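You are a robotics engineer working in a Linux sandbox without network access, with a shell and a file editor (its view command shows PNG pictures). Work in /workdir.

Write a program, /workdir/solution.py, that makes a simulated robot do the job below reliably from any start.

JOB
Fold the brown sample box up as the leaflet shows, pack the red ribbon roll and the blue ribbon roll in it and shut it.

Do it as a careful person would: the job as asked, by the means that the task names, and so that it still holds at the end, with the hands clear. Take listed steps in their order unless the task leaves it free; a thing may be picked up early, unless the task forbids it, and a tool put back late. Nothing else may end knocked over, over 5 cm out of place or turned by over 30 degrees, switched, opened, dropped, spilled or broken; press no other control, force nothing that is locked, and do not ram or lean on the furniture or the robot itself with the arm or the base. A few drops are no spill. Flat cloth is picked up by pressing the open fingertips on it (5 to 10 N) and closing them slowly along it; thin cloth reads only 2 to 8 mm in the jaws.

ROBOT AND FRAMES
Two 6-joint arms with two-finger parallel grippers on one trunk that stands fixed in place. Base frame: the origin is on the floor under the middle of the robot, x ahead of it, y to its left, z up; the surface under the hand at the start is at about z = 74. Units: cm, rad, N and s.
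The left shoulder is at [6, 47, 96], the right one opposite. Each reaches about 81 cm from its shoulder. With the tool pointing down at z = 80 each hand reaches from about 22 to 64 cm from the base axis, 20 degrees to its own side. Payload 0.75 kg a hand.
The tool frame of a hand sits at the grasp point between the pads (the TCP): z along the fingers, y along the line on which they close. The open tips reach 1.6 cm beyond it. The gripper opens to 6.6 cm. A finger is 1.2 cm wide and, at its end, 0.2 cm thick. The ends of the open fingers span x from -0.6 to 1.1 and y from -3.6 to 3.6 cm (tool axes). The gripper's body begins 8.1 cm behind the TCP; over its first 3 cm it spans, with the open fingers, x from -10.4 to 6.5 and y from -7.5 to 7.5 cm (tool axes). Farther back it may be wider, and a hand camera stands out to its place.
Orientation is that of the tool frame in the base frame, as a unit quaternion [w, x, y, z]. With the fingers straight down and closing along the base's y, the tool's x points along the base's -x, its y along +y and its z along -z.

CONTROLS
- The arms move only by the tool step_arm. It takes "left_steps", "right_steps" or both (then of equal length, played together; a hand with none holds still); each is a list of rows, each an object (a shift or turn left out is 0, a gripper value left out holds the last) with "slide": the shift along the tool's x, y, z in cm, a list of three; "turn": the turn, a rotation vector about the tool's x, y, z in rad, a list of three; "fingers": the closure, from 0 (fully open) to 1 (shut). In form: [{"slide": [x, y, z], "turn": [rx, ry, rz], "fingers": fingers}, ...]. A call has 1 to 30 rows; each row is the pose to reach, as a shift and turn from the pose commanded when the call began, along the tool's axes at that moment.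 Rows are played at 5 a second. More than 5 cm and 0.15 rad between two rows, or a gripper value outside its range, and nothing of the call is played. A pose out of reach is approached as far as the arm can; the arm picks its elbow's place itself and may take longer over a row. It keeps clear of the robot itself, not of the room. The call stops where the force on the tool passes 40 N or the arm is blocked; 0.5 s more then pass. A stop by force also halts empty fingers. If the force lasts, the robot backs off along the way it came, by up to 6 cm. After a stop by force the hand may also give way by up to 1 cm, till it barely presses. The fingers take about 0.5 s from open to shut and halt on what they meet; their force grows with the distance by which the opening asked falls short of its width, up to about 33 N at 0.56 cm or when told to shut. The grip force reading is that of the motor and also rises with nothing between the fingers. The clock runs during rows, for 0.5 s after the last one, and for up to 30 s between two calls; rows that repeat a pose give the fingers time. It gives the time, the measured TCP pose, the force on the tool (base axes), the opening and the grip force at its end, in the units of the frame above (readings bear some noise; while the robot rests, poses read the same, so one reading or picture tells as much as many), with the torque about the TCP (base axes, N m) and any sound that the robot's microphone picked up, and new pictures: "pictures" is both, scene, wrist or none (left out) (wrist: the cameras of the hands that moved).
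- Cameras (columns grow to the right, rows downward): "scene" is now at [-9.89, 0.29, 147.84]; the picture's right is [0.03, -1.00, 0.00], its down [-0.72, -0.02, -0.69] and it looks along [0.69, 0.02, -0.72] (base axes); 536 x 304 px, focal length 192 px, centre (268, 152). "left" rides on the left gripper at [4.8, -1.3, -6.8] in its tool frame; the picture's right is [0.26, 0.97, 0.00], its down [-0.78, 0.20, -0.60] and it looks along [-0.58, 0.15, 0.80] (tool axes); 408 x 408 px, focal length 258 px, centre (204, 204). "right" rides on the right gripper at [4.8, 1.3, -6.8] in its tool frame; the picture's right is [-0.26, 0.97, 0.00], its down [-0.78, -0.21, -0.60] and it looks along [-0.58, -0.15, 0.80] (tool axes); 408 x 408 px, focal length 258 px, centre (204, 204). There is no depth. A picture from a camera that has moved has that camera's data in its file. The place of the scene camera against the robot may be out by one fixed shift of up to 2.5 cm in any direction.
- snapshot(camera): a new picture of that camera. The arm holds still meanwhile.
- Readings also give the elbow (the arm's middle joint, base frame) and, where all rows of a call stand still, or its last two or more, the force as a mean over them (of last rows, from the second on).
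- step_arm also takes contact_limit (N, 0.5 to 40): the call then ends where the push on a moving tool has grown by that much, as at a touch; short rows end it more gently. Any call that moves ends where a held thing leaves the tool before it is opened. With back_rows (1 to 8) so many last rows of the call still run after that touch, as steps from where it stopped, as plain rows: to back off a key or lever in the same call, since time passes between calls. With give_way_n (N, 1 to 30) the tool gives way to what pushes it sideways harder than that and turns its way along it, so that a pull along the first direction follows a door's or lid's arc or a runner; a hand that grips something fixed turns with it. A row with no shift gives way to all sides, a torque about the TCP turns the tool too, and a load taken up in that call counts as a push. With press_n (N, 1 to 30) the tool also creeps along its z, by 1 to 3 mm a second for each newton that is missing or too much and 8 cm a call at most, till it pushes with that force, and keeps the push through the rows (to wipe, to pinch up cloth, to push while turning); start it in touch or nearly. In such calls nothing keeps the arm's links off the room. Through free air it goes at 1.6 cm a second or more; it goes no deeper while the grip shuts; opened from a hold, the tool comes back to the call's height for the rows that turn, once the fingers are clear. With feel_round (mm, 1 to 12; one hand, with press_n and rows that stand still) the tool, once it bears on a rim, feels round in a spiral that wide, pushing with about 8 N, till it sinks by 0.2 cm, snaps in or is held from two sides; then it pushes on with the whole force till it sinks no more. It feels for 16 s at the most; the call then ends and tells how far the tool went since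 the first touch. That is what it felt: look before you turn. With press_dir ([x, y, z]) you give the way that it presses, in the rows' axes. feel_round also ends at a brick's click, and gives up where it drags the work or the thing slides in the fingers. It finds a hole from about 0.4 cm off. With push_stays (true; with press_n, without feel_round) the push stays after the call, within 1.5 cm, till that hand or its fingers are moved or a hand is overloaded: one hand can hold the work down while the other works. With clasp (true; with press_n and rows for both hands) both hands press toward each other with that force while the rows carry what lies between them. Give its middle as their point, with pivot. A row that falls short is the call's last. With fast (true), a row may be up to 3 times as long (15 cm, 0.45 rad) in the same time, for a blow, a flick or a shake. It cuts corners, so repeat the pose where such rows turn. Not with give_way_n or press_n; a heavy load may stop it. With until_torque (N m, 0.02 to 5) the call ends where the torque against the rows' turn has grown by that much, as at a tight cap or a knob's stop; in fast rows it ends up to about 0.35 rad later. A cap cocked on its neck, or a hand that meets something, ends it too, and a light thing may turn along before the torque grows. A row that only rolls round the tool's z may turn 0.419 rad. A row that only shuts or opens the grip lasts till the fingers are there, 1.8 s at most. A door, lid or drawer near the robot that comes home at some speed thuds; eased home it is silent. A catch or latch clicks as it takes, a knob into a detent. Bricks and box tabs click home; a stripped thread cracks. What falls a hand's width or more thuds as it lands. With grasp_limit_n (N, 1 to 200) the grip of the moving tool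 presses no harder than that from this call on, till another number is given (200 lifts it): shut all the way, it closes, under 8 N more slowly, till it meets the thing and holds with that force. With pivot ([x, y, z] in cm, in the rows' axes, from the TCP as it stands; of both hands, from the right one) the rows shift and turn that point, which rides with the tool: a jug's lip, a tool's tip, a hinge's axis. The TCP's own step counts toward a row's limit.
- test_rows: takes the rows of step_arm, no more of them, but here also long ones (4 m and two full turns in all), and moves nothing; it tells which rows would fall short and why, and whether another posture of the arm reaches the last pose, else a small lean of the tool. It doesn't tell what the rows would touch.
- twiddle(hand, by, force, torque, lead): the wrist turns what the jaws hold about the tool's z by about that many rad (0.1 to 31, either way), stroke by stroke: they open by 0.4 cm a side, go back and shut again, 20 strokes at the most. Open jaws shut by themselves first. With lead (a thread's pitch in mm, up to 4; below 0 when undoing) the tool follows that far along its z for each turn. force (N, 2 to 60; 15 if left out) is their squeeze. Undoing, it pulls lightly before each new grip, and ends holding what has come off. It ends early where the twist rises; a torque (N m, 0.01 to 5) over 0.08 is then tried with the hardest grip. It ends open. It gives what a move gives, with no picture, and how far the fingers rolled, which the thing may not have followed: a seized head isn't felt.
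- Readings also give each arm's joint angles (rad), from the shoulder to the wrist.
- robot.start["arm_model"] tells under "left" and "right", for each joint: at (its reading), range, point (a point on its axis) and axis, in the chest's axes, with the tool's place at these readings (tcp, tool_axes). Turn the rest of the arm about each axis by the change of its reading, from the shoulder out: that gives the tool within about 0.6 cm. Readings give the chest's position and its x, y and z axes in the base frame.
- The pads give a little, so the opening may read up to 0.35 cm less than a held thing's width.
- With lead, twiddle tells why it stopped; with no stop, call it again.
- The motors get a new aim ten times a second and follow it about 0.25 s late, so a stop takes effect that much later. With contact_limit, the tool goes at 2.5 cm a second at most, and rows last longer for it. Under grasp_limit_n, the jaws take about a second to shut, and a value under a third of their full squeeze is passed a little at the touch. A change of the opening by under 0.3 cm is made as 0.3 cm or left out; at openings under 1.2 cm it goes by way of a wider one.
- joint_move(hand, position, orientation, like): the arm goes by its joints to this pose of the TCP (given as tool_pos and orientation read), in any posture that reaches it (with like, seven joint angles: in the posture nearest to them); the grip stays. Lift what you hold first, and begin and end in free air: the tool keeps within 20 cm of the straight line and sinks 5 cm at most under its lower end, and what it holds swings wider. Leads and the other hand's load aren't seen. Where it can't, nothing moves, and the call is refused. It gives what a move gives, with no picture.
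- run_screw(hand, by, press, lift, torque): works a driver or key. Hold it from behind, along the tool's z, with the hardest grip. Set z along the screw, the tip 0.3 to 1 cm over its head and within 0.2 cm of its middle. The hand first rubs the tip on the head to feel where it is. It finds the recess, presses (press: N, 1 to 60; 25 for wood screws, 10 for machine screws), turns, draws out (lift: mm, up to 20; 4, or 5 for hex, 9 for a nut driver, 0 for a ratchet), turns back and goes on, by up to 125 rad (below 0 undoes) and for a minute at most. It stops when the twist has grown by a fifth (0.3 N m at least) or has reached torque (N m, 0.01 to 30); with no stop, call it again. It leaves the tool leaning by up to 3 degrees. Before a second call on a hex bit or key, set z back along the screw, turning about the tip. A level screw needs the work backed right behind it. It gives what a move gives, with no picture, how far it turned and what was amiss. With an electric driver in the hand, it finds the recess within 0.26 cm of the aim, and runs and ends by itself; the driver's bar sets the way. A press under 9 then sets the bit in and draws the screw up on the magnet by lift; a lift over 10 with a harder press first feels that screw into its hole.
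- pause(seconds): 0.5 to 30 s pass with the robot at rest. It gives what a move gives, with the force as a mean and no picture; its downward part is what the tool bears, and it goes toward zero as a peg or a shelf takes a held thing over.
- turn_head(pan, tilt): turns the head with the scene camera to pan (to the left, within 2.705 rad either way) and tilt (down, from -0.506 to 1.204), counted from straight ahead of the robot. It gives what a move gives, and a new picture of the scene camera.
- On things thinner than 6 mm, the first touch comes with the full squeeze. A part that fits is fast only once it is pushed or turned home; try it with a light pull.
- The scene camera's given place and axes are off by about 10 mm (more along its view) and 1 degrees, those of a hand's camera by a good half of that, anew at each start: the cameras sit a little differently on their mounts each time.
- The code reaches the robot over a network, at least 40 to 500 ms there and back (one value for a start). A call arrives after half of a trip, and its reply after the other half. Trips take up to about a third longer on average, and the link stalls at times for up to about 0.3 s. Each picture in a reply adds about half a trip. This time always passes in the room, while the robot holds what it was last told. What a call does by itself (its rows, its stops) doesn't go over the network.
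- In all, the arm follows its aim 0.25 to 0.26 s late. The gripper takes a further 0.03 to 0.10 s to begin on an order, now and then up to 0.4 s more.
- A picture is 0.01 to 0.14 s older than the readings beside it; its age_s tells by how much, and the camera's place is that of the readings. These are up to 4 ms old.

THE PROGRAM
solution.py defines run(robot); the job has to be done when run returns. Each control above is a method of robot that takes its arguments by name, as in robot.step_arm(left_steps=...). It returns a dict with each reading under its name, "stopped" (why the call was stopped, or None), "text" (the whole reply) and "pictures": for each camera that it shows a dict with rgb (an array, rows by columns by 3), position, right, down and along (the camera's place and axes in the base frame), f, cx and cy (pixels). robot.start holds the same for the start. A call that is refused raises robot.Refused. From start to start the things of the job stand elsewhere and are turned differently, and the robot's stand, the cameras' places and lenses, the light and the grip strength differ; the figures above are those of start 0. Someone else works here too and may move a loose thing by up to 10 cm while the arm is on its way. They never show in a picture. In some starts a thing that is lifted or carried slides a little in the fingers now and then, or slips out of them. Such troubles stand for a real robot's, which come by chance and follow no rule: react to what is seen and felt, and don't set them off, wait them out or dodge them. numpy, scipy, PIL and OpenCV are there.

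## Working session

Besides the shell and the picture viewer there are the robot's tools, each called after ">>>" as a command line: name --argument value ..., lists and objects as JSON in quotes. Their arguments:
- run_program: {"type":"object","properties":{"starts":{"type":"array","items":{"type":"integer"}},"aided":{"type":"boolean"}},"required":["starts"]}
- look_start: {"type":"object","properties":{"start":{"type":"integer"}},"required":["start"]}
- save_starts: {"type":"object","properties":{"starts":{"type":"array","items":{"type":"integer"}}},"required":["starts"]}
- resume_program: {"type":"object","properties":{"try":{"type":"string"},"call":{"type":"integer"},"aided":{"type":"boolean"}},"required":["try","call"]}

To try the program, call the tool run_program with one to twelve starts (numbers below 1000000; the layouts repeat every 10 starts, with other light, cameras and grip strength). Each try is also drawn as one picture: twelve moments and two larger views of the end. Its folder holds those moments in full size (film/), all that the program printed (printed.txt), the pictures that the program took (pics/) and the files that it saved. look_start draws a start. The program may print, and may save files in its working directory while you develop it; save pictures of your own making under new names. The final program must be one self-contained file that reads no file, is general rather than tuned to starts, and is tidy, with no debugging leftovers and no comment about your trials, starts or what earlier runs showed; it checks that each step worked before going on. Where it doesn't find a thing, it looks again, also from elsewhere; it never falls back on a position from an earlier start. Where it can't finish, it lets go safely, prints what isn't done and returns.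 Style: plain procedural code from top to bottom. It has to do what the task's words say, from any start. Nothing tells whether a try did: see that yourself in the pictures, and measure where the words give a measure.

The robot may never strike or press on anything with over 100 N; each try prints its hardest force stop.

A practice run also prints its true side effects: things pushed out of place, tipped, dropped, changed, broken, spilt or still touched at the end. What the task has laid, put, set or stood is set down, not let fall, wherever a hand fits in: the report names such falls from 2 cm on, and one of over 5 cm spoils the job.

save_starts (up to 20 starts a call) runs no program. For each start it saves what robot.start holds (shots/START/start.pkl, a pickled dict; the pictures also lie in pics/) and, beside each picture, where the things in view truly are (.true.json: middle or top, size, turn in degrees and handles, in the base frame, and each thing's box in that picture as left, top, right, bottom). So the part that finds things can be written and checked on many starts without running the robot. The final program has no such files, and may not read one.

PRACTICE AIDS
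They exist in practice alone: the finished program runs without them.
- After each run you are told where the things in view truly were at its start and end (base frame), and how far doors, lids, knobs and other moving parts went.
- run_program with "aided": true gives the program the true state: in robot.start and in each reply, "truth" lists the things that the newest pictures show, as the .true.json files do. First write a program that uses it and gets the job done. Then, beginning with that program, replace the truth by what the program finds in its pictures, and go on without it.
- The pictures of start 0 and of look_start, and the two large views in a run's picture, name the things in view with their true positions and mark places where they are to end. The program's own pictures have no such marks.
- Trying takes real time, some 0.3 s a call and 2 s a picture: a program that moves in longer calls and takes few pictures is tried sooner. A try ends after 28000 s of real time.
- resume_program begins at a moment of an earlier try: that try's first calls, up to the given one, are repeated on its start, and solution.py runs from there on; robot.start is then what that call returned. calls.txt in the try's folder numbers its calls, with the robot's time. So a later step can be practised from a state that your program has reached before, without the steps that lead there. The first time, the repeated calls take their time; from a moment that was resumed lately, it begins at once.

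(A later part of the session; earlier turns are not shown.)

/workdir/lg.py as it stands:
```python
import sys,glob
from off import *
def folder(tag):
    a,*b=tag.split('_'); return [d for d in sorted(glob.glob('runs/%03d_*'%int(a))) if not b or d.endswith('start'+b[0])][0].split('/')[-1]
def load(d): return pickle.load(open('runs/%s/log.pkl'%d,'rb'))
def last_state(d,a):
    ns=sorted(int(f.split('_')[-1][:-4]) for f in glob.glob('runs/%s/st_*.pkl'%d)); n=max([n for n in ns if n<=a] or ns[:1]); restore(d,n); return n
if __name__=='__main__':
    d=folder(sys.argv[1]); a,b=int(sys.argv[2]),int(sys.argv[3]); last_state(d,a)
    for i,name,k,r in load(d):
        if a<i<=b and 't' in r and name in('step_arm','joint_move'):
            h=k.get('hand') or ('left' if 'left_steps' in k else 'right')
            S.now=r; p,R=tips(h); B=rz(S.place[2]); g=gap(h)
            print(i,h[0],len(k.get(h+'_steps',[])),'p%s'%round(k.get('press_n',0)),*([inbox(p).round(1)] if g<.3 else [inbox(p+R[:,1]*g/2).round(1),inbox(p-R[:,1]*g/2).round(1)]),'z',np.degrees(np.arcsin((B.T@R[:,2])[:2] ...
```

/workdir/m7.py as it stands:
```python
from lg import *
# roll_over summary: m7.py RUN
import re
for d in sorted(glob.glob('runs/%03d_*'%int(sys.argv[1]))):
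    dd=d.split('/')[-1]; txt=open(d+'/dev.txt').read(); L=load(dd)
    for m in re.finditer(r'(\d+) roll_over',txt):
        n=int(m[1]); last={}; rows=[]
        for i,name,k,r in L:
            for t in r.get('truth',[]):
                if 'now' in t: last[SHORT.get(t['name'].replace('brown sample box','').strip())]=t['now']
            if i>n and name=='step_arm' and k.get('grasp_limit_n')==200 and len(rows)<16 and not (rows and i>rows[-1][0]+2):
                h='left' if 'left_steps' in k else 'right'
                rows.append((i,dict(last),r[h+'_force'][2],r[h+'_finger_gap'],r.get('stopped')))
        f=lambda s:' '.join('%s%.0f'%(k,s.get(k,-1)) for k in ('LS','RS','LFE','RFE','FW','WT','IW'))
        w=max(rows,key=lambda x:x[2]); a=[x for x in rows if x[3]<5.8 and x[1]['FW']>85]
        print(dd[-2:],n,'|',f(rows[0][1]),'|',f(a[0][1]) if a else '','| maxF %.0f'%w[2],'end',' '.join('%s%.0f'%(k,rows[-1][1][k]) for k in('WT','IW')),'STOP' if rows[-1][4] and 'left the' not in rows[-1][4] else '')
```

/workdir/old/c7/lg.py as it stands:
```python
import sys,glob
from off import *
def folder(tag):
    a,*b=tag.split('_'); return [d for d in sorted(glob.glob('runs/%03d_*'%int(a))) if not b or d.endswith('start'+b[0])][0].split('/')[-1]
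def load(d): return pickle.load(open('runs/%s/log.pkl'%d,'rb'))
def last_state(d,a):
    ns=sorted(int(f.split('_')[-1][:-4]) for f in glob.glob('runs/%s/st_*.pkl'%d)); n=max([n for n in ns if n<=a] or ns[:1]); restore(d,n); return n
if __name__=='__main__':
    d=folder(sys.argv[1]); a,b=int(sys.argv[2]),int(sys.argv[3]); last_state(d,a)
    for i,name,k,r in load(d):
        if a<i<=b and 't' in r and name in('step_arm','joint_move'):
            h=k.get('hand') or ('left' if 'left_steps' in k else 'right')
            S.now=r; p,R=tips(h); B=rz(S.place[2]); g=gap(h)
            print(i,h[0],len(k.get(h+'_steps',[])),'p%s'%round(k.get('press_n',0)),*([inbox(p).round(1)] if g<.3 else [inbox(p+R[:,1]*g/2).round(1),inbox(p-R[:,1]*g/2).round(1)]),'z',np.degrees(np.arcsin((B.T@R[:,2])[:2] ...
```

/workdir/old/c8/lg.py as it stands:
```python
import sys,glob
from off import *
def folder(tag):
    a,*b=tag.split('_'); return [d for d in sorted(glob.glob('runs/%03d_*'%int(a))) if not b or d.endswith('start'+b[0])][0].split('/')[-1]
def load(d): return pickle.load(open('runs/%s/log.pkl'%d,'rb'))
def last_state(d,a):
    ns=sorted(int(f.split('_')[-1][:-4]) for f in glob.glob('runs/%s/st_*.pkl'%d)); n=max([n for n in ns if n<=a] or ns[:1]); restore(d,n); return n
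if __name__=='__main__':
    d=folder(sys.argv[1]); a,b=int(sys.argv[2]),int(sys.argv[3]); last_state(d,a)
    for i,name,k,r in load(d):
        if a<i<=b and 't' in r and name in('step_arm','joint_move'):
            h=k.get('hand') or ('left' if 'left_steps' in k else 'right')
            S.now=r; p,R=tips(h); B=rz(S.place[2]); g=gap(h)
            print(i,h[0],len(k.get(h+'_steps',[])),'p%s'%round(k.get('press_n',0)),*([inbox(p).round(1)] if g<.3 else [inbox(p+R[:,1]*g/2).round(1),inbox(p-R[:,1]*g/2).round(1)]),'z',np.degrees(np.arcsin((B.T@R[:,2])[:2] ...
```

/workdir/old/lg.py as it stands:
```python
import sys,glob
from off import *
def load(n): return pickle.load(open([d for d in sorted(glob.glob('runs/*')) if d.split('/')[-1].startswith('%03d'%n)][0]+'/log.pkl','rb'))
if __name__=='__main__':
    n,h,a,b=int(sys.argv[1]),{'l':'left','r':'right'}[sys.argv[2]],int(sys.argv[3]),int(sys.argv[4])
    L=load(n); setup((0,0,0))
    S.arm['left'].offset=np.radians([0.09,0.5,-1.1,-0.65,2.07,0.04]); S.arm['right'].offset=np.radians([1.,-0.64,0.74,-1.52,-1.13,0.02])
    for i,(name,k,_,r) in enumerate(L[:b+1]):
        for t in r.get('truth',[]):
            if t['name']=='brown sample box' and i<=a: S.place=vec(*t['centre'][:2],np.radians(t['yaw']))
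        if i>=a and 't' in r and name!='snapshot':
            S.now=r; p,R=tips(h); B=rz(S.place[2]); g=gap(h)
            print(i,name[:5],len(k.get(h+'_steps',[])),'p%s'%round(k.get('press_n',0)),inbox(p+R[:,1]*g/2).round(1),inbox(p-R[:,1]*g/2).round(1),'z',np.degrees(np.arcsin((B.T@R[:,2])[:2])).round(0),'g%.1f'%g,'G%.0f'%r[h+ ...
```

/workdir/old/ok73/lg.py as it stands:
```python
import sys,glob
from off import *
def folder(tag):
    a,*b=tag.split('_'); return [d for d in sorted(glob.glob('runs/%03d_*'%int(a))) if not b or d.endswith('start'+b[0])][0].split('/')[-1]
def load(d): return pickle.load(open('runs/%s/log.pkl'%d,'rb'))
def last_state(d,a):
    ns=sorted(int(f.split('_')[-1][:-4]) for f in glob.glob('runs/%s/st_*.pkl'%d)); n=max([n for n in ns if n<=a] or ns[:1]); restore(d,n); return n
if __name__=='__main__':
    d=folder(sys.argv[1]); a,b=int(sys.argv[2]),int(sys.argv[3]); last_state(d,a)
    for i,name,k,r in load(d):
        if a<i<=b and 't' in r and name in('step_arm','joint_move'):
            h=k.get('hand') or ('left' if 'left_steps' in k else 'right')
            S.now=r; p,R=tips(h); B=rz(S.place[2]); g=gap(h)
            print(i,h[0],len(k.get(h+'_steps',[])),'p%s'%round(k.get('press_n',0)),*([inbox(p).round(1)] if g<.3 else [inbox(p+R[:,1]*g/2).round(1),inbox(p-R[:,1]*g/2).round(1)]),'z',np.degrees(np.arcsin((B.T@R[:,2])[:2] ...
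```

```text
truly, at the start (base frame, cm): brown sample box middle [45.9, 3.9, 74.1], turned -178.0 degrees; ribbon roll middle [35.3, 30.0, 74.9], turned -91.0 degrees; brown sample box inside top [45.9, 3.8, 74.3], turned -178.0 degrees; ribbon roll middle [47.2, 32.2, 74.9], turned -73.0 degrees; brown sample box right front ear middle [35.4, 14.3, 74.1], turned to -0.0 degrees (shut 90.0, open 0.0); brown sample box inner wall middle [45.3, 20.1, 74.1], turned to 0.0 degrees (shut 90.0, open 0.0); brown sample box wall top middle [45.4, 17.3, 74.1], turned to -0.0 degrees (shut 90.0, open 0.0); brown sample box front wall middle [45.5, 14.6, 74.1], turned to -0.0 degrees (shut 90.0, open 0.0); brown sample box lid flap middle [47.2, -26.4, 74.1], turned to 0.0 degrees (shut 90.0, open 0.0); brown sample box right side middle [35.8, 3.5, 74.1], turned to -0.0 degrees (shut 90.0, open 0.0); brown sample box left front ear middle [55.6, 15.1, 74.1], turned to -0.0 degrees (shut 90.0, open 0.0)
truly, at the end (base frame, cm): brown sample box wall top middle [38.5, 8.3, 79.1], turned to 77.3 degrees (shut 90.0, open 0.0); brown sample box front wall middle [38.5, 8.6, 76.6], turned to 89.6 degrees (shut 90.0, open 0.0); brown sample box inner wall middle [38.6, 7.9, 76.8], turned to 101.6 degrees (shut 90.0, open 0.0); brown sample box lid middle [39.7, -0.2, 78.8], turned to 94.3 degrees (shut 90.0, open 0.0); brown sample box back wall middle [40.7, -7.7, 76.6], turned to 87.6 degrees (shut 90.0, open 0.0); brown sample box right side middle [32.0, -0.5, 76.6], turned to 89.6 degrees (shut 90.0, open 0.0); brown sample box right lid wing middle [32.6, -0.9, 76.9], turned to 94.2 degrees (shut 90.0, open 0.0); brown sample box left side middle [47.2, 1.5, 76.6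], turned to 89.6 degrees (shut 90.0, open 0.0)
truly, parts that move: brown sample box right front ear turns from 90 (shut) to 0 (open) degrees: -0 at the start, -24.1 to 165.7 on the way, 89.6 at the end; brown sample box inner wall turns from 90 (shut) to 0 (open) degrees: 0 at the start, -0.1 to 123.8 on the way, 101.6 at the end; brown sample box wall top turns from 90 (shut) to 0 (open) degrees: -0 at the start, -3.3 to 93.8 on the way, 77.3 at the end; brown sample box front wall turns from 90 (shut) to 0 (open) degrees: -0 at the start, -0.4 to 93 on the way, 89.6 at the end; brown sample box lid flap turns from 90 (shut) to 0 (open) degrees: 0 at the start, 0 to 135.4 on the way, 85.5 at the end; brown sample box right side turns from 90 (shut) to 0 (open) degrees: -0 at the start, -0 to 145.1 on the way, 89.6 at the end; brown sample box left front ear turns from 90 (shut) to 0 (open) degrees: -0 at the start, -10.7 to 162.1 on the way, 89.6 at the end; brown sample box right lid wing turns from 90 (shut) to 0 (open) degrees: 0 at the start, 0 to 168 on the way, 94.2 at the end
The box is folded, packed and shut.

start 52: the program ran to its end; ended at 1998 s after 1123 calls; force stops 0; side effects: none; picture: runs/078_start52/film.png
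truly, at the start (base frame, cm): brown sample box middle [46.4, 2.5, 74.1], turned 176.0 degrees; ribbon roll middle [32.7, 29.4, 74.9], turned -111.0 degrees; brown sample box inside top [46.4, 2.3, 74.3], turned 176.0 degrees; ribbon roll middle [57.8, 28.4, 74.9], turned -101.0 degrees; brown sample box right back ear middle [35.5, -7.3, 74.1], turned to 0.0 degrees (shut 90.0, open 0.0); brown sample box right side middle [36.3, 3.3, 74.1], turned to -0.0 degrees (shut 90.0, open 0.0); brown sample box back wall middle [45.6, -8.1, 74.1], turned to -0.0 degrees (shut 90.0, open 0.0); brown sample box right lid wing middle [35.7, -17.8, 74.1], turned to 0.0 degrees (shut 90.0, open 0.0); brown sample box inner wall middle [47.6, 18.6, 74.1], turned to 0.0 degrees (shut 90.0, open 0.0); brown sample box right front ear middle [37.2, 14.0, 74.1], turned to -0.0 degrees (shut 90.0, open 0.0); brown sample box lid middle [44.8, -18.2, 74.1], turned to 0.0 degrees (shut 90.0, open 0.0); brown sample box wall top middle [47.4, 15.9, 74.1], turned to -0.0 degrees (shut 90.0, open 0.0); brown sample box front wall middle [47.2, 13.1, 74.1], turned to -0.0 degrees (shut 90.0, open 0.0); brown sample box left back ear middle [55.7, -8.8, 74.1], turned to 0.0 degrees (shut 90.0, open 0.0); brown sample box left side middle [56.5, 1.7, 74.1], turned to -0.0 degrees (shut 90.0, open 0.0); brown sample box left lid wing middle [53.9, -19.2, 74.1], turned to 0.0 degrees (shut 90.0, open 0.0)
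truly, at the end (base frame, cm): brown sample box wall top middle [38.5, 8.0, 79.1], turned to 87.1 degrees (shut 90.0, open 0.0); brown sample box front wall middle [38.4, 8.3, 76.6], turned to 89.4 degrees (shut 90.0, open 0.0); brown sample box inner wall middle [38.6, 7.6, 76.7], turned to 92.1 degrees (shut 90.0, open 0.0); brown sample box lid middle [39.8, -0.5, 78.9], turned to 93.6 degrees (shut 90.0, open 0.0); brown sample box back wall middle [40.9, -7.9, 76.6], turned to 87.5 degrees (shut 90.0, open 0.0); brown sample box right side middle [32.1, -0.9, 76.6], turned to 89.4 degrees (shut 90.0, open 0.0); brown sample box right lid wing middle [32.8, -1.2, 77.0], turned to 96.3 degrees (shut 90.0, open 0.0); brown sample box left side middle [47.3, 1.4, 76.6], turned to 89.4 degrees (shut 90.0, open 0.0)
truly, parts that move: brown sample box right back ear turns from 90 (shut) to 0 (open) degrees: 0 at the start, -20.8 to 153.4 on the way, 89.4 at the end; brown sample box right side turns from 90 (shut) to 0 (open) degrees: -0 at the start, -0 to 143.8 on the way, 89.4 at the end; brown sample box back wall turns from 90 (shut) to 0 (open) degrees: -0 at the start, -1.7 to 90.5 on the way, 87.5 at the end; brown sample box right lid wing turns from 90 (shut) to 0 (open) degrees: 0 at the start, 0 to 168.7 on the way, 96.3 at the end; brown sample box inner wall turns from 90 (shut) to 0 (open) degrees: 0 at the start, -0.1 to 122.2 on the way, 92.1 at the end; brown sample box right front ear turns from 90 (shut) to 0 (open) degrees: -0 at the start, -20.8 to 165.9 on the way, 89.6 at the end; brown sample box lid turns from 90 (shut) to 0 (open) degrees: 0 at the start, -0.8 to 93.6 on the way, 93.6 at the end; brown sample box wall top turns from 90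 (shut) to 0 (open) degrees: -0 at the start, -3.5 to 93.7 on the way, 87.1 at the end
The box is folded, packed and shut.

start 53: the program ran to its end; ended at 2027 s after 1203 calls; force stops 3, the hardest at 40 N; side effects: none; picture: runs/078_start53/film.png
truly, at the start (base frame, cm): brown sample box middle [41.5, 4.2, 74.1], turned 144.0 degrees; ribbon roll middle [35.3, 28.0, 74.9], turned -72.0 degrees; brown sample box inside top [41.4, 4.1, 74.3], turned 144.0 degrees; ribbon roll middle [50.6, 28.4, 74.9], turned -91.0 degrees; brown sample box right back ear middle [27.1, 1.6, 74.1], turned to 0.0 degrees (shut 90.0, open 0.0); brown sample box back wall middle [35.2, -4.4, 74.1], turned to -0.0 degrees (shut 90.0, open 0.0); brown sample box right side middle [33.3, 10.2, 74.1], turned to -0.0 degrees (shut 90.0, open 0.0); brown sample box right lid wing middle [21.7, -7.5, 74.1], turned to 0.0 degrees (shut 90.0, open 0.0); brown sample box lid middle [29.3, -12.6, 74.1], turned to 0.0 degrees (shut 90.0, open 0.0); brown sample box right front ear middle [39.7, 18.8, 74.1], turned to -0.0 degrees (shut 90.0, open 0.0); brown sample box left back ear middle [43.4, -10.3, 74.1], turned to 0.0 degrees (shut 90.0, open 0.0); brown sample box left lid wing middle [36.4, -18.2, 74.1], turned to 0.0 degrees (shut 90.0, open 0.0); brown sample box left side middle [49.7, -1.8, 74.1], turned to -0.0 degrees (shut 90.0, open 0.0); brown sample box lid flap middle [23.6, -20.3, 74.1], turned to 0.0 degrees (shut 90.0, open 0.0); brown sample box front wall middle [47.7, 12.8, 74.1], turned to -0.0 degrees (shut 90.0, open 0.0); brown sample box inner wall middle [51.0, 17.3, 74.1], turned to 0.0 degrees (shut 90.0, open 0.0)
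truly, at the end (base frame, cm): brown sample box wall top middle [38.1, 8.3, 79.1], turned to 81.2 degrees (shut 90.0, open 0.0); brown sample box front wall middle [38.0, 8.6, 76.6], turned to 89.5 degrees (shut 90.0, open 0.0); brown sample box inner wall middle [38.2, 7.9, 76.7], turned to 97.8 degrees (shut 90.0, open 0.0); brown sample box lid middle [39.6, -0.1, 78.8], turned to 94.3 degrees (shut 90.0, open 0.0); brown sample box back wall middle [41.0, -7.5, 76.6], turned to 87.6 degrees (shut 90.0, open 0.0); brown sample box right side middle [32.0, -0.8, 76.6], turned to 89.6 degrees (shut 90.0, open 0.0); brown sample box right lid wing middle [32.6, -1.1, 76.9], turned to 94.2 degrees (shut 90.0, open 0.0); brown sample box left side middle [47.0, 2.0, 76.6], turned to 89.6 degrees (shut 90.0, open 0.0)
truly, parts that move: brown sample box right back ear turns from 90 (shut) to 0 (open) degrees: 0 at the start, -27.9 to 155.1 on the way, 89.7 at the end; brown sample box back wall turns from 90 (shut) to 0 (open) degrees: -0 at the start, -0.6 to 90.5 on the way, 87.6 at the end; brown sample box right side turns from 90 (shut) to 0 (open) degrees: -0 at the start, -0 to 146.9 on the way, 89.6 at the end; brown sample box right lid wing turns from 90 (shut) to 0 (open) degrees: 0 at the start, 0 to 165.9 on the way, 94.2 at the end; brown sample box lid turns from 90 (shut) to 0 (open) degrees: 0 at the start, -0.4 to 94.3 on the way, 94.3 at the end; brown sample box right front ear turns from 90 (shut) to 0 (open) degrees: -0 at the start, -27.9 to 167 on the way, 89.6 at the end; brown sample box left back ear turns from 90 (shut) to 0 (open) degrees: 0 at the start, -4 to 150 on the way, 89.7 at the end; brown sample box left lid wing turns from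 90 (shut) to 0 (open) degrees: 0 at the start, 0 to 167.4 on the way, 95.6 at the end
The box is folded, packed and shut.

start 54: the program ran to its end; ended at 1985 s after 1151 calls; force stops 3, the hardest at 40 N; side effects: none; picture: runs/078_start54/film.png
truly, at the start (base frame, cm): brown sample box middle [43.5, 1.9, 74.1], turned -166.0 degrees; ribbon roll middle [35.5, 33.8, 74.9], turned -105.0 degrees; brown sample box inside top [43.5, 1.7, 74.3], turned -166.0 degrees; ribbon roll middle [50.9, 31.0, 74.9], turned -119.0 degrees; brown sample box right side middle [33.7, -0.7, 74.1], turned to -0.0 degrees (shut 90.0, open 0.0); brown sample box right front ear middle [31.0, 9.8, 74.1], turned to -0.0 degrees (shut 90.0, open 0.0); brown sample box right back ear middle [36.3, -10.9, 74.1], turned to 0.0 degrees (shut 90.0, open 0.0); brown sample box front wall middle [40.8, 12.2, 74.1], turned to -0.0 degrees (shut 90.0, open 0.0); brown sample box wall top middle [40.1, 14.9, 74.1], turned to -0.0 degrees (shut 90.0, open 0.0); brown sample box back wall middle [46.1, -8.4, 74.1], turned to -0.0 degrees (shut 90.0, open 0.0); brown sample box inner wall middle [39.4, 17.5, 74.1], turned to 0.0 degrees (shut 90.0, open 0.0); brown sample box right lid wing middle [39.9, -20.8, 74.1], turned to 0.0 degrees (shut 90.0, open 0.0); brown sample box left front ear middle [50.6, 14.8, 74.1], turned to -0.0 degrees (shut 90.0, open 0.0); brown sample box left side middle [53.3, 4.4, 74.1], turned to -0.0 degrees (shut 90.0, open 0.0); brown sample box lid middle [48.6, -18.2, 74.1], turned to 0.0 degrees (shut 90.0, open 0.0); brown sample box left back ear middle [55.9, -5.9, 74.1], turned to 0.0 degrees (shut 90.0, open 0.0)
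truly, at the end (base frame, cm): brown sample box middle [39.9, -1.8, 74.1], turned -180.0 degrees; brown sample box wall top middle [39.9, 6.0, 79.1], turned to 79.0 degrees (shut 90.0, open 0.0); brown sample box right front ear middle [35.2, 6.0, 76.6], turned to 89.6 degrees (shut 90.0, open 0.0); brown sample box front wall middle [39.9, 6.4, 76.6], turned to 89.5 degrees (shut 90.0, open 0.0); brown sample box inner wall middle [39.9, 5.7, 76.8], turned to 100.0 degrees (shut 90.0, open 0.0); brown sample box right back ear middle [35.0, -9.7, 76.6], turned to 89.7 degrees (shut 90.0, open 0.0); brown sample box back wall middle [40.0, -10.1, 76.6], turned to 87.5 degrees (shut 90.0, open 0.0); brown sample box right side middle [32.3, -1.8, 76.6], turned to 89.3 degrees (shut 90.0, open 0.0); brown sample box right lid wing middle [32.9, -2.2, 77.1], turned to 94.3 degrees (shut 90.0, open 0.0); brown sample box lid middle [40.0, -2.5, 79.0], turned to 93.1 degrees (shut 90.0, open 0.0); brown sample box left side middle [47.6, -1.8, 76.6], turned to 89.3 degrees (shut 90.0, open 0.0)
truly, parts that move: brown sample box right side turns from 90 (shut) to 0 (open) degrees: -0 at the start, -0 to 143.4 on the way, 89.3 at the end; brown sample box right front ear turns from 90 (shut) to 0 (open) degrees: -0 at the start, -19.8 to 168.2 on the way, 89.6 at the end; brown sample box right back ear turns from 90 (shut) to 0 (open) degrees: 0 at the start, -19.8 to 154.3 on the way, 89.7 at the end; brown sample box front wall turns from 90 (shut) to 0 (open) degrees: -0 at the start, -0.7 to 90.8 on the way, 89.5 at the end; brown sample box wall top turns from 90 (shut) to 0 (open) degrees: -0 at the start, -3.5 to 93.3 on the way, 79 at the end; brown sample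 box back wall turns from 90 (shut) to 0 (open) degrees: -0 at the start, -1.3 to 90.5 on the way, 87.5 at the end; brown sample box inner wall turns from 90 (shut) to 0 (open) degrees: 0 at the start, -0.3 to 122 on the way, 100 at the end; brown sample box right lid wing turns from 90 (shut) to 0 (open) degrees: 0 at the start, 0 to 165.9 on the way, 94.3 at the end
The box is folded, packed and shut.

start 55: the program ran to its end; ended at 2160 s after 1206 calls; force stops 1, the hardest at 40 N; side effects: none; picture: runs/078_start55/film.png
truly, at the start (base frame, cm): brown sample box middle [46.3, -1.5, 74.1], turned -168.0 degrees; ribbon roll middle [42.6, 33.1, 74.9], turned -101.0 degrees; brown sample box inside top [46.4, -1.6, 74.3], turned -168.0 degrees; ribbon roll middle [51.7, 28.6, 74.9], turned -58.0 degrees; brown sample box right side middle [36.4, -3.6, 74.1], turned to -0.0 degrees (shut 90.0, open 0.0); brown sample box right back ear middle [38.7, -13.9, 74.1], turned to 0.0 degrees (shut 90.0, open 0.0); brown sample box right front ear middle [34.2, 6.9, 74.1], turned to -0.0 degrees (shut 90.0, open 0.0); brown sample box back wall middle [48.6, -11.9, 74.1], turned to -0.0 degrees (shut 90.0, open 0.0); brown sample box inner wall middle [42.9, 14.3, 74.1], turned to 0.0 degrees (shut 90.0, open 0.0); brown sample box right lid wing middle [41.9, -24.0, 74.1], turned to 0.0 degrees (shut 90.0, open 0.0); brown sample box front wall middle [44.1, 8.9, 74.1], turned to -0.0 degrees (shut 90.0, open 0.0); brown sample box wall top middle [43.5, 11.6, 74.1], turned to -0.0 degrees (shut 90.0, open 0.0); brown sample box lid middle [50.7, -21.7, 74.1], turned to 0.0 degrees (shut 90.0, open 0.0); brown sample box left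 side middle [56.2, 0.7, 74.1], turned to -0.0 degrees (shut 90.0, open 0.0); brown sample box left back ear middle [58.4, -9.7, 74.1], turned to 0.0 degrees (shut 90.0, open 0.0); brown sample box left front ear middle [53.9, 11.2, 74.1], turned to -0.0 degrees (shut 90.0, open 0.0)
truly, at the end (base frame, cm): brown sample box wall top middle [37.8, 9.2, 79.1], turned to 83.3 degrees (shut 90.0, open 0.0); brown sample box front wall middle [37.7, 9.6, 76.6], turned to 89.4 degrees (shut 90.0, open 0.0); brown sample box inner wall middle [37.9, 8.9, 76.7], turned to 95.8 degrees (shut 90.0, open 0.0); brown sample box lid middle [39.4, 0.8, 78.9], turned to 93.8 degrees (shut 90.0, open 0.0); brown sample box back wall middle [40.9, -6.6, 76.6], turned to 87.5 degrees (shut 90.0, open 0.0); brown sample box right side middle [31.7, 0.1, 76.6], turned to 89.5 degrees (shut 90.0, open 0.0); brown sample box right lid wing middle [32.5, -0.2, 77.0], turned to 95.6 degrees (shut 90.0, open 0.0); brown sample box left side middle [46.8, 3.0, 76.6], turned to 89.5 degrees (shut 90.0, open 0.0)
truly, parts that move: brown sample box right side turns from 90 (shut) to 0 (open) degrees: -0 at the start, -0 to 139.6 on the way, 89.5 at the end; brown sample box right back ear turns from 90 (shut) to 0 (open) degrees: 0 at the start, -10.4 to 154.9 on the way, 89.6 at the end; brown sample box right front ear turns from 90 (shut) to 0 (open) degrees: -0 at the start, -10.4 to 168.6 on the way, 89.6 at the end; brown sample box back wall turns from 90 (shut) to 0 (open) degrees: -0 at the start, -1.3 to 90.5 on the way, 87.5 at the end; brown sample box inner wall turns from 90 (shut) to 0 (open) degrees: 0 at the start, -0.1 to 121.1 on the way, 95.8 at the end; brown sample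 box right lid wing turns from 90 (shut) to 0 (open) degrees: 0 at the start, 0 to 167.8 on the way, 95.6 at the end; brown sample box front wall turns from 90 (shut) to 0 (open) degrees: -0 at the start, -0.2 to 91.8 on the way, 89.4 at the end; brown sample box wall top turns from 90 (shut) to 0 (open) degrees: -0 at the start, -3.5 to 93.9 on the way, 83.3 at the end
The box is folded, packed and shut.

start 58: the program ran to its end; ended at 2321 s after 1224 calls; force stops 0; side effects: none; picture: runs/078_start58/film.png
truly, at the start (base frame, cm): brown sample box middle [41.0, 6.5, 74.1], turned 152.0 degrees; ribbon roll middle [36.6, 31.9, 74.9], turned -87.0 degrees; brown sample box inside top [41.0, 6.4, 74.3], turned 152.0 degrees; ribbon roll middle [45.5, 30.8, 74.9], turned -114.0 degrees; brown sample box right back ear middle [27.2, 1.9, 74.1], turned to 0.0 degrees (shut 90.0, open 0.0); brown sample box back wall middle [36.1, -2.9, 74.1], turned to -0.0 degrees (shut 90.0, open 0.0); brown sample box right lid wing middle [23.2, -7.8, 74.1], turned to 0.0 degrees (shut 90.0, open 0.0); brown sample box lid middle [31.4, -11.8, 74.1], turned to 0.0 degrees (shut 90.0, open 0.0); brown sample box right side middle [32.1, 11.2, 74.1], turned to -0.0 degrees (shut 90.0, open 0.0); brown sample box right front ear middle [37.1, 20.7, 74.1], turned to -0.0 degrees (shut 90.0, open 0.0); brown sample box left back ear middle [45.0, -7.5, 74.1], turned to 0.0 degrees (shut 90.0, open 0.0); brown sample box left lid wing middle [39.2, -16.3, 74.1], turned to 0.0 degrees (shut 90.0, open 0.0); brown sample box lid flap middle [26.9, -20.3, 74.1], turned to 0.0 degrees (shut 90.0, open 0.0); brown sample box left side middle [50.0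, 1.8, 74.1], turned to -0.0 degrees (shut 90.0, open 0.0); brown sample box inner wall middle [48.6, 20.8, 74.1], turned to 0.0 degrees (shut 90.0, open 0.0); brown sample box front wall middle [46.0, 15.9, 74.1], turned to -0.0 degrees (shut 90.0, open 0.0)
truly, at the end (base frame, cm): brown sample box middle [39.7, -0.3, 74.1], turned 180.0 degrees; brown sample box wall top middle [39.7, 7.6, 79.1], turned to 80.9 degrees (shut 90.0, open 0.0); brown sample box right front ear middle [35.0, 7.6, 76.6], turned to 89.6 degrees (shut 90.0, open 0.0); brown sample box front wall middle [39.7, 7.9, 76.6], turned to 89.5 degrees (shut 90.0, open 0.0); brown sample box inner wall middle [39.7, 7.2, 76.7], turned to 98.2 degrees (shut 90.0, open 0.0); brown sample box back wall middle [39.7, -8.5, 76.6], turned to 87.6 degrees (shut 90.0, open 0.0); brown sample box lid middle [39.7, -1.0, 78.9], turned to 93.7 degrees (shut 90.0, open 0.0); brown sample box right side middle [32.0, -0.2, 76.6], turned to 89.4 degrees (shut 90.0, open 0.0); brown sample box right lid wing middle [32.7, -0.7, 77.0], turned to 96.3 degrees (shut 90.0, open 0.0); brown sample box left side middle [47.4, -0.3, 76.6], turned to 89.4 degrees (shut 90.0, open 0.0)
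truly, parts that move: brown sample box right back ear turns from 90 (shut) to 0 (open) degrees: 0 at the start, -20.2 to 152.4 on the way, 89.6 at the end; brown sample box back wall turns from 90 (shut) to 0 (open) degrees: -0 at the start, -0.8 to 90.5 on the way, 87.6 at the end; brown sample box right lid wing turns from 90 (shut) to 0 (open) degrees: 0 at the start, 0 to 168.3 on the way, 96.3 at the end; brown sample box lid turns from 90 (shut) to 0 (open) degrees: 0 at the start, -0.5 to 93.7 on the way, 93.7 at the end; brown sample box right side turns from 90 (shut) to 0 (open) degrees: -0 at the start, -0 to 143.5 on the way, 89.4 at the end; brown sample box right front ear turns from 90 (shut) to 0 (open) degrees: -0 at the start, -20.2 to 162.5 on the way, 89.6 at the end; brown sample box left back ear turns from 90 (shut) to 0 (open) degrees: 0 at the start, -17.5 to 150.5 on the way, 89.6 at the end; brown sample box left lid wing turns from 90 (shut) to 0 (open) degrees: 0 at the start, 0 to 166.2 on the way, 95.2 at the end
The box is folded, packed and shut.
```

```bash
cd /workdir; awk '$1>480' runs/078_start50/dev.txt | cut -c1-190; python3 m7.py 78 | cut -c1-200
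```

```text
491 look t718 (39.8 -7.9 180) e(-0.0 -0.2 -1) cpu1
491 fold_ear 1 1
502 look t734 (40.2 -8.8 180) e(0.0 -0.3 -0) RFE=-16/-10 cpu1
523 look t760 (40.3 -8.9 180) e(0.0 -0.2 -0) RS=78/80 RFE=-16/-10 RBE=72/77 cpu1
523 fold_ear -1 1
544 look t787 (40.4 -9.0 180) e(-0.0 -0.2 -0) LS=77/77 RFE=-17/-10 LBE=79/79 RBE=71/77 cpu1
544 fold_ear 1 -1
553 look t797 (40.0 -8.5 180) e(0.0 -0.3 -1) RFE=-11/-10 RBE=72/77 cpu1
553 carry [40.   -5.    3.14]
566 look t817 (40.0 -5.0 180) e(-0.0 -0.3 -0) RS=84 cpu1
577 look t833 (40.3 -4.5 180) e(-0.0 -0.2 0) cpu1
598 look t862 (40.4 -4.4 180) e(-0.0 -0.2 0) RS=79/78 RFE=81/84 RBE=72/77 cpu1
598 fold_ear -1 -1
620 look t892 (40.5 -4.3 180) e(0.1 -0.2 0) LFE=85/84 RBE=71/77 cpu1
620 raise_front
637 look t918 (40.4 -4.1 181) e(0.0 -0.2 0) RFE=86/84 RBE=71/77 FW=40/38 cpu1
646 look t928 (39.9 -4.7 181) e(0.0 -0.3 -0) RBE=72/77 cpu1
646 erect 1
659 look t946 (39.6 -4.6 181) e(-0.1 -0.2 -0) RS=85 cpu1
659 erect -1
672 look t964 (39.7 -4.6 181) e(-0.1 -0.2 -1) LS=80 cpu1
672 roll_over
683 look t980 (40.0 -4.2 182) e(-0.1 -0.2 -0) RBE=73/77 cpu1
697 UPSET in roll_over ['g:2167', 'roll_over:1618']
697 withdraw
709 look t1015 (39.1 -5.2 182) e(0.0 -0.2 0) LFE=74/84 FW=47/49 WT=25/6 IW=41/61 cpu3
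713 look t1020 (39.1 -5.2 182) e(0.0 -0.2 0) WT=23/6 IW=43/61 cpu2
713 erect 1
726 look t1038 (38.9 -5.1 182) e(-0.0 -0.2 -1) RFE=86/84 WT=20/6 IW=45/61 cpu2
726 erect -1
739 look t1057 (38.9 -5.2 183) e(0.0 -0.2 -0) RFE=89/84 WT=20/6 IW=47/61 cpu1
739 roll_over
750 look t1073 (39.1 -4.8 183) e(-0.0 -0.1 0) LFE=78/84 RBE=71/76 WT=17/6 IW=48/60 cpu1
829 look t1183 (39.1 -6.1 188) e(-0.1 -0.2 -0) LS=83/84 LFE=86/84 RFE=89/84 RBE=74/76 FW=52/52 WT=38/42 IW=74/72 cpu3
833 look t1188 (39.1 -6.2 188) e(-0.1 -0.3 -0) RFE=89/84 cpu1
833 erect 1
846 look t1206 (38.9 -6.1 188) e(-0.0 -0.2 -0) RFE=89/84 cpu2
846 erect -1
859 look t1225 (38.8 -6.1 188) e(-0.0 -0.2 0) RFE=89/84 cpu1
859 roll_over
859 carry [40.   -5.    2.97]
872 look t1256 (39.9 -4.9 171) e(-0.0 -0.2 -0) RFE=84/84 WT=32/42 IW=70/72 cpu1
872   arrange plan_end 0.8 cpu13
883 look t1272 (40.3 -4.3 171) e(-0.0 -0.1 0) RS=87/85 WT=31/42 cpu1
889 UPSET in roll_over ['g:2167', 'roll_over:1618']
889 withdraw
901 look t1299 (39.0 -5.7 171) e(-0.0 -0.2 0) RS=84/85 FW=42/42 WT=35/43 cpu4
905 look t1304 (39.0 -5.7 171) e(-0.0 -0.2 0) WT=35/43 cpu1
905 erect 1
918 look t1322 (38.7 -5.6 171) e(-0.0 -0.2 -1) WT=32/43 cpu2
918 erect -1
931 look t1340 (38.6 -5.6 172) e(0.0 -0.2 -0) RBE=72/76 WT=31/43 IW=75/69 cpu1
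931 roll_over
942 look t1356 (39.0 -5.0 172) e(-0.1 -0.0 0) RBE=71/76 WT=27/43 IW=77/69 cpu1
972 UPSET in roll_over ['g:2167', 'roll_over:1630']
972 withdraw
984 look t1417 (40.8 -5.2 169) e(-0.0 -0.1 -0) RS=79/80 LBE=77/78 RBE=72/76 FW=17/15 WT=37/45 cpu3
984 raise_front
995 look t1434 (41.2 -4.6 169) e(-0.0 -0.1 0) cpu1
1010 look t1460 (41.3 -4.5 169) e(-0.0 -0.1 0) FW=22/20 WT=43 IW=72/76 cpu1
1010 raise_front
1025 look t1486 (41.3 -4.4 170) e(-0.1 -0.1 1) RBE=72/76 cpu1
1034 look t1495 (40.8 -5.0 169) e(-0.1 -0.2 -1) LBE=76/78 cpu1
1034 erect 1
1047 look t1513 (40.4 -4.8 169) e(-0.0 -0.1 -1) RS=84 WT=37/45 cpu1
1047 erect -1
1060 look t1532 (40.3 -4.8 169) e(-0.1 -0.2 -1) WT=35/45 IW=80/76 cpu1
1060 roll_over
1071 look t1548 (40.8 -4.2 170) e(-0.0 -0.1 -0) RBE=72/76 WT=41/45 IW=75/76 cpu1
1103 UPSET in roll_over ['g:2167', 'roll_over:1630']
1103 withdraw
1115 look t1611 (41.1 -5.3 167) e(-0.0 -0.2 -0) RS=80/80 RFE=83/84 FW=18/20 WT=78/45 IW=38/76 cpu4
1115 withdraw
1115 end real 1000
47 558 | LS81 RS82 LFE83 RFE88 FW38 WT1 IW33 | LS80 RS81 LFE97 RFE99 FW92 WT14 IW85 | maxF 16 end WT54 IW120 
50 672 | LS81 RS85 LFE84 RFE84 FW36 WT1 IW30 | LS80 RS83 LFE92 RFE94 FW91 WT14 IW92 | maxF 14 end WT17 IW108 
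50 739 | LS81 RS85 LFE84 RFE84 FW49 WT6 IW60 | LS89 RS89 LFE89 RFE89 FW85 WT13 IW122 | maxF 5 end WT36 IW130 
50 859 | LS84 RS85 LFE84 RFE84 FW51 WT42 IW72 |  | maxF 21 end WT57 IW63 
50 931 | LS81 RS85 LFE84 RFE84 FW42 WT43 IW69 |  | maxF 16 end WT63 IW107 
50 1060 | LS81 RS85 LFE84 RFE84 FW24 WT45 IW76 |  | maxF 9 end WT63 IW105 
51 572 | LS80 RS82 LFE83 RFE85 FW38 WT1 IW29 | LS79 RS81 LFE101 RFE106 FW92 WT16 IW75 | maxF 27 end WT18 IW75 
51 635 | LS80 RS82 LFE83 RFE85 FW49 WT6 IW41 | LS80 RS81 LFE95 RFE96 FW91 WT15 IW84 | maxF 15 end WT45 IW118 
52 573 | LS82 RS83 LFE83 RFE86 FW37 WT1 IW33 | LS80 RS82 LFE94 RFE96 FW91 WT13 IW90 | maxF 12 end WT53 IW121 
53 564 | LS79 RS83 LFE84 RFE86 FW38 WT1 IW30 | LS79 RS82 LFE104 RFE114 FW93 WT16 IW75 | maxF 30 end WT20 IW74 
53 628 | LS79 RS84 LFE84 RFE87 FW50 WT7 IW43 | LS80 RS83 LFE92 RFE94 FW91 WT15 IW92 | maxF 13 end WT50 IW122 
54 544 | LS81 RS82 LFE83 RFE87 FW36 WT1 IW33 | LS80 RS82 LFE92 RFE93 FW91 WT13 IW95 | maxF 15 end WT54 IW120 
55 604 | LS83 RS81 LFE86 RFE88 FW39 WT1 IW32 | LS82 RS81 LFE96 RFE94 FW91 WT12 IW92 | maxF 14 end WT53 IW121 
56 663 | LS82 RS83 LFE83 RFE84 FW38 WT1 IW37 | LS81 RS82 LFE94 RFE95 FW91 WT12 IW93 | maxF 11 end WT52 IW120 
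57 663 | LS79 RS82 LFE82 RFE87 FW38 WT1 IW32 | LS79 RS81 LFE102 RFE108 FW93 WT14 IW76 | maxF 24 end WT16 IW76 
57 725 | LS79 RS82 LFE82 RFE87 FW50 WT5 IW44 | LS79 RS82 LFE92 RFE94 FW91 WT11 IW87 | maxF 16 end WT17 IW106 
57 790 | LS79 RS82 LFE82 RFE88 FW50 WT5 IW60 | LS84 RS82 LFE93 RFE89 FW86 WT10 IW101 | maxF 9 end WT48 IW123 
58 617 | LS83 RS83 LFE84 RFE85 FW37 WT1 IW33 | LS82 RS82 LFE90 RFE90 FW90 WT12 IW100 | maxF 12 end WT48 IW123 
60 654 | LS82 RS85 LFE83 RFE83 FW41 WT1 IW34 | LS80 RS83 LFE92 RFE93 FW91 WT1 IW94 | maxF 13 end WT1 IW122 
66 671 | LS83 RS83 LFE86 RFE87 FW38 WT1 IW32 | LS82 RS82 LFE91 RFE91 FW90 WT12 IW101 | maxF 10 end WT53 IW121 
```

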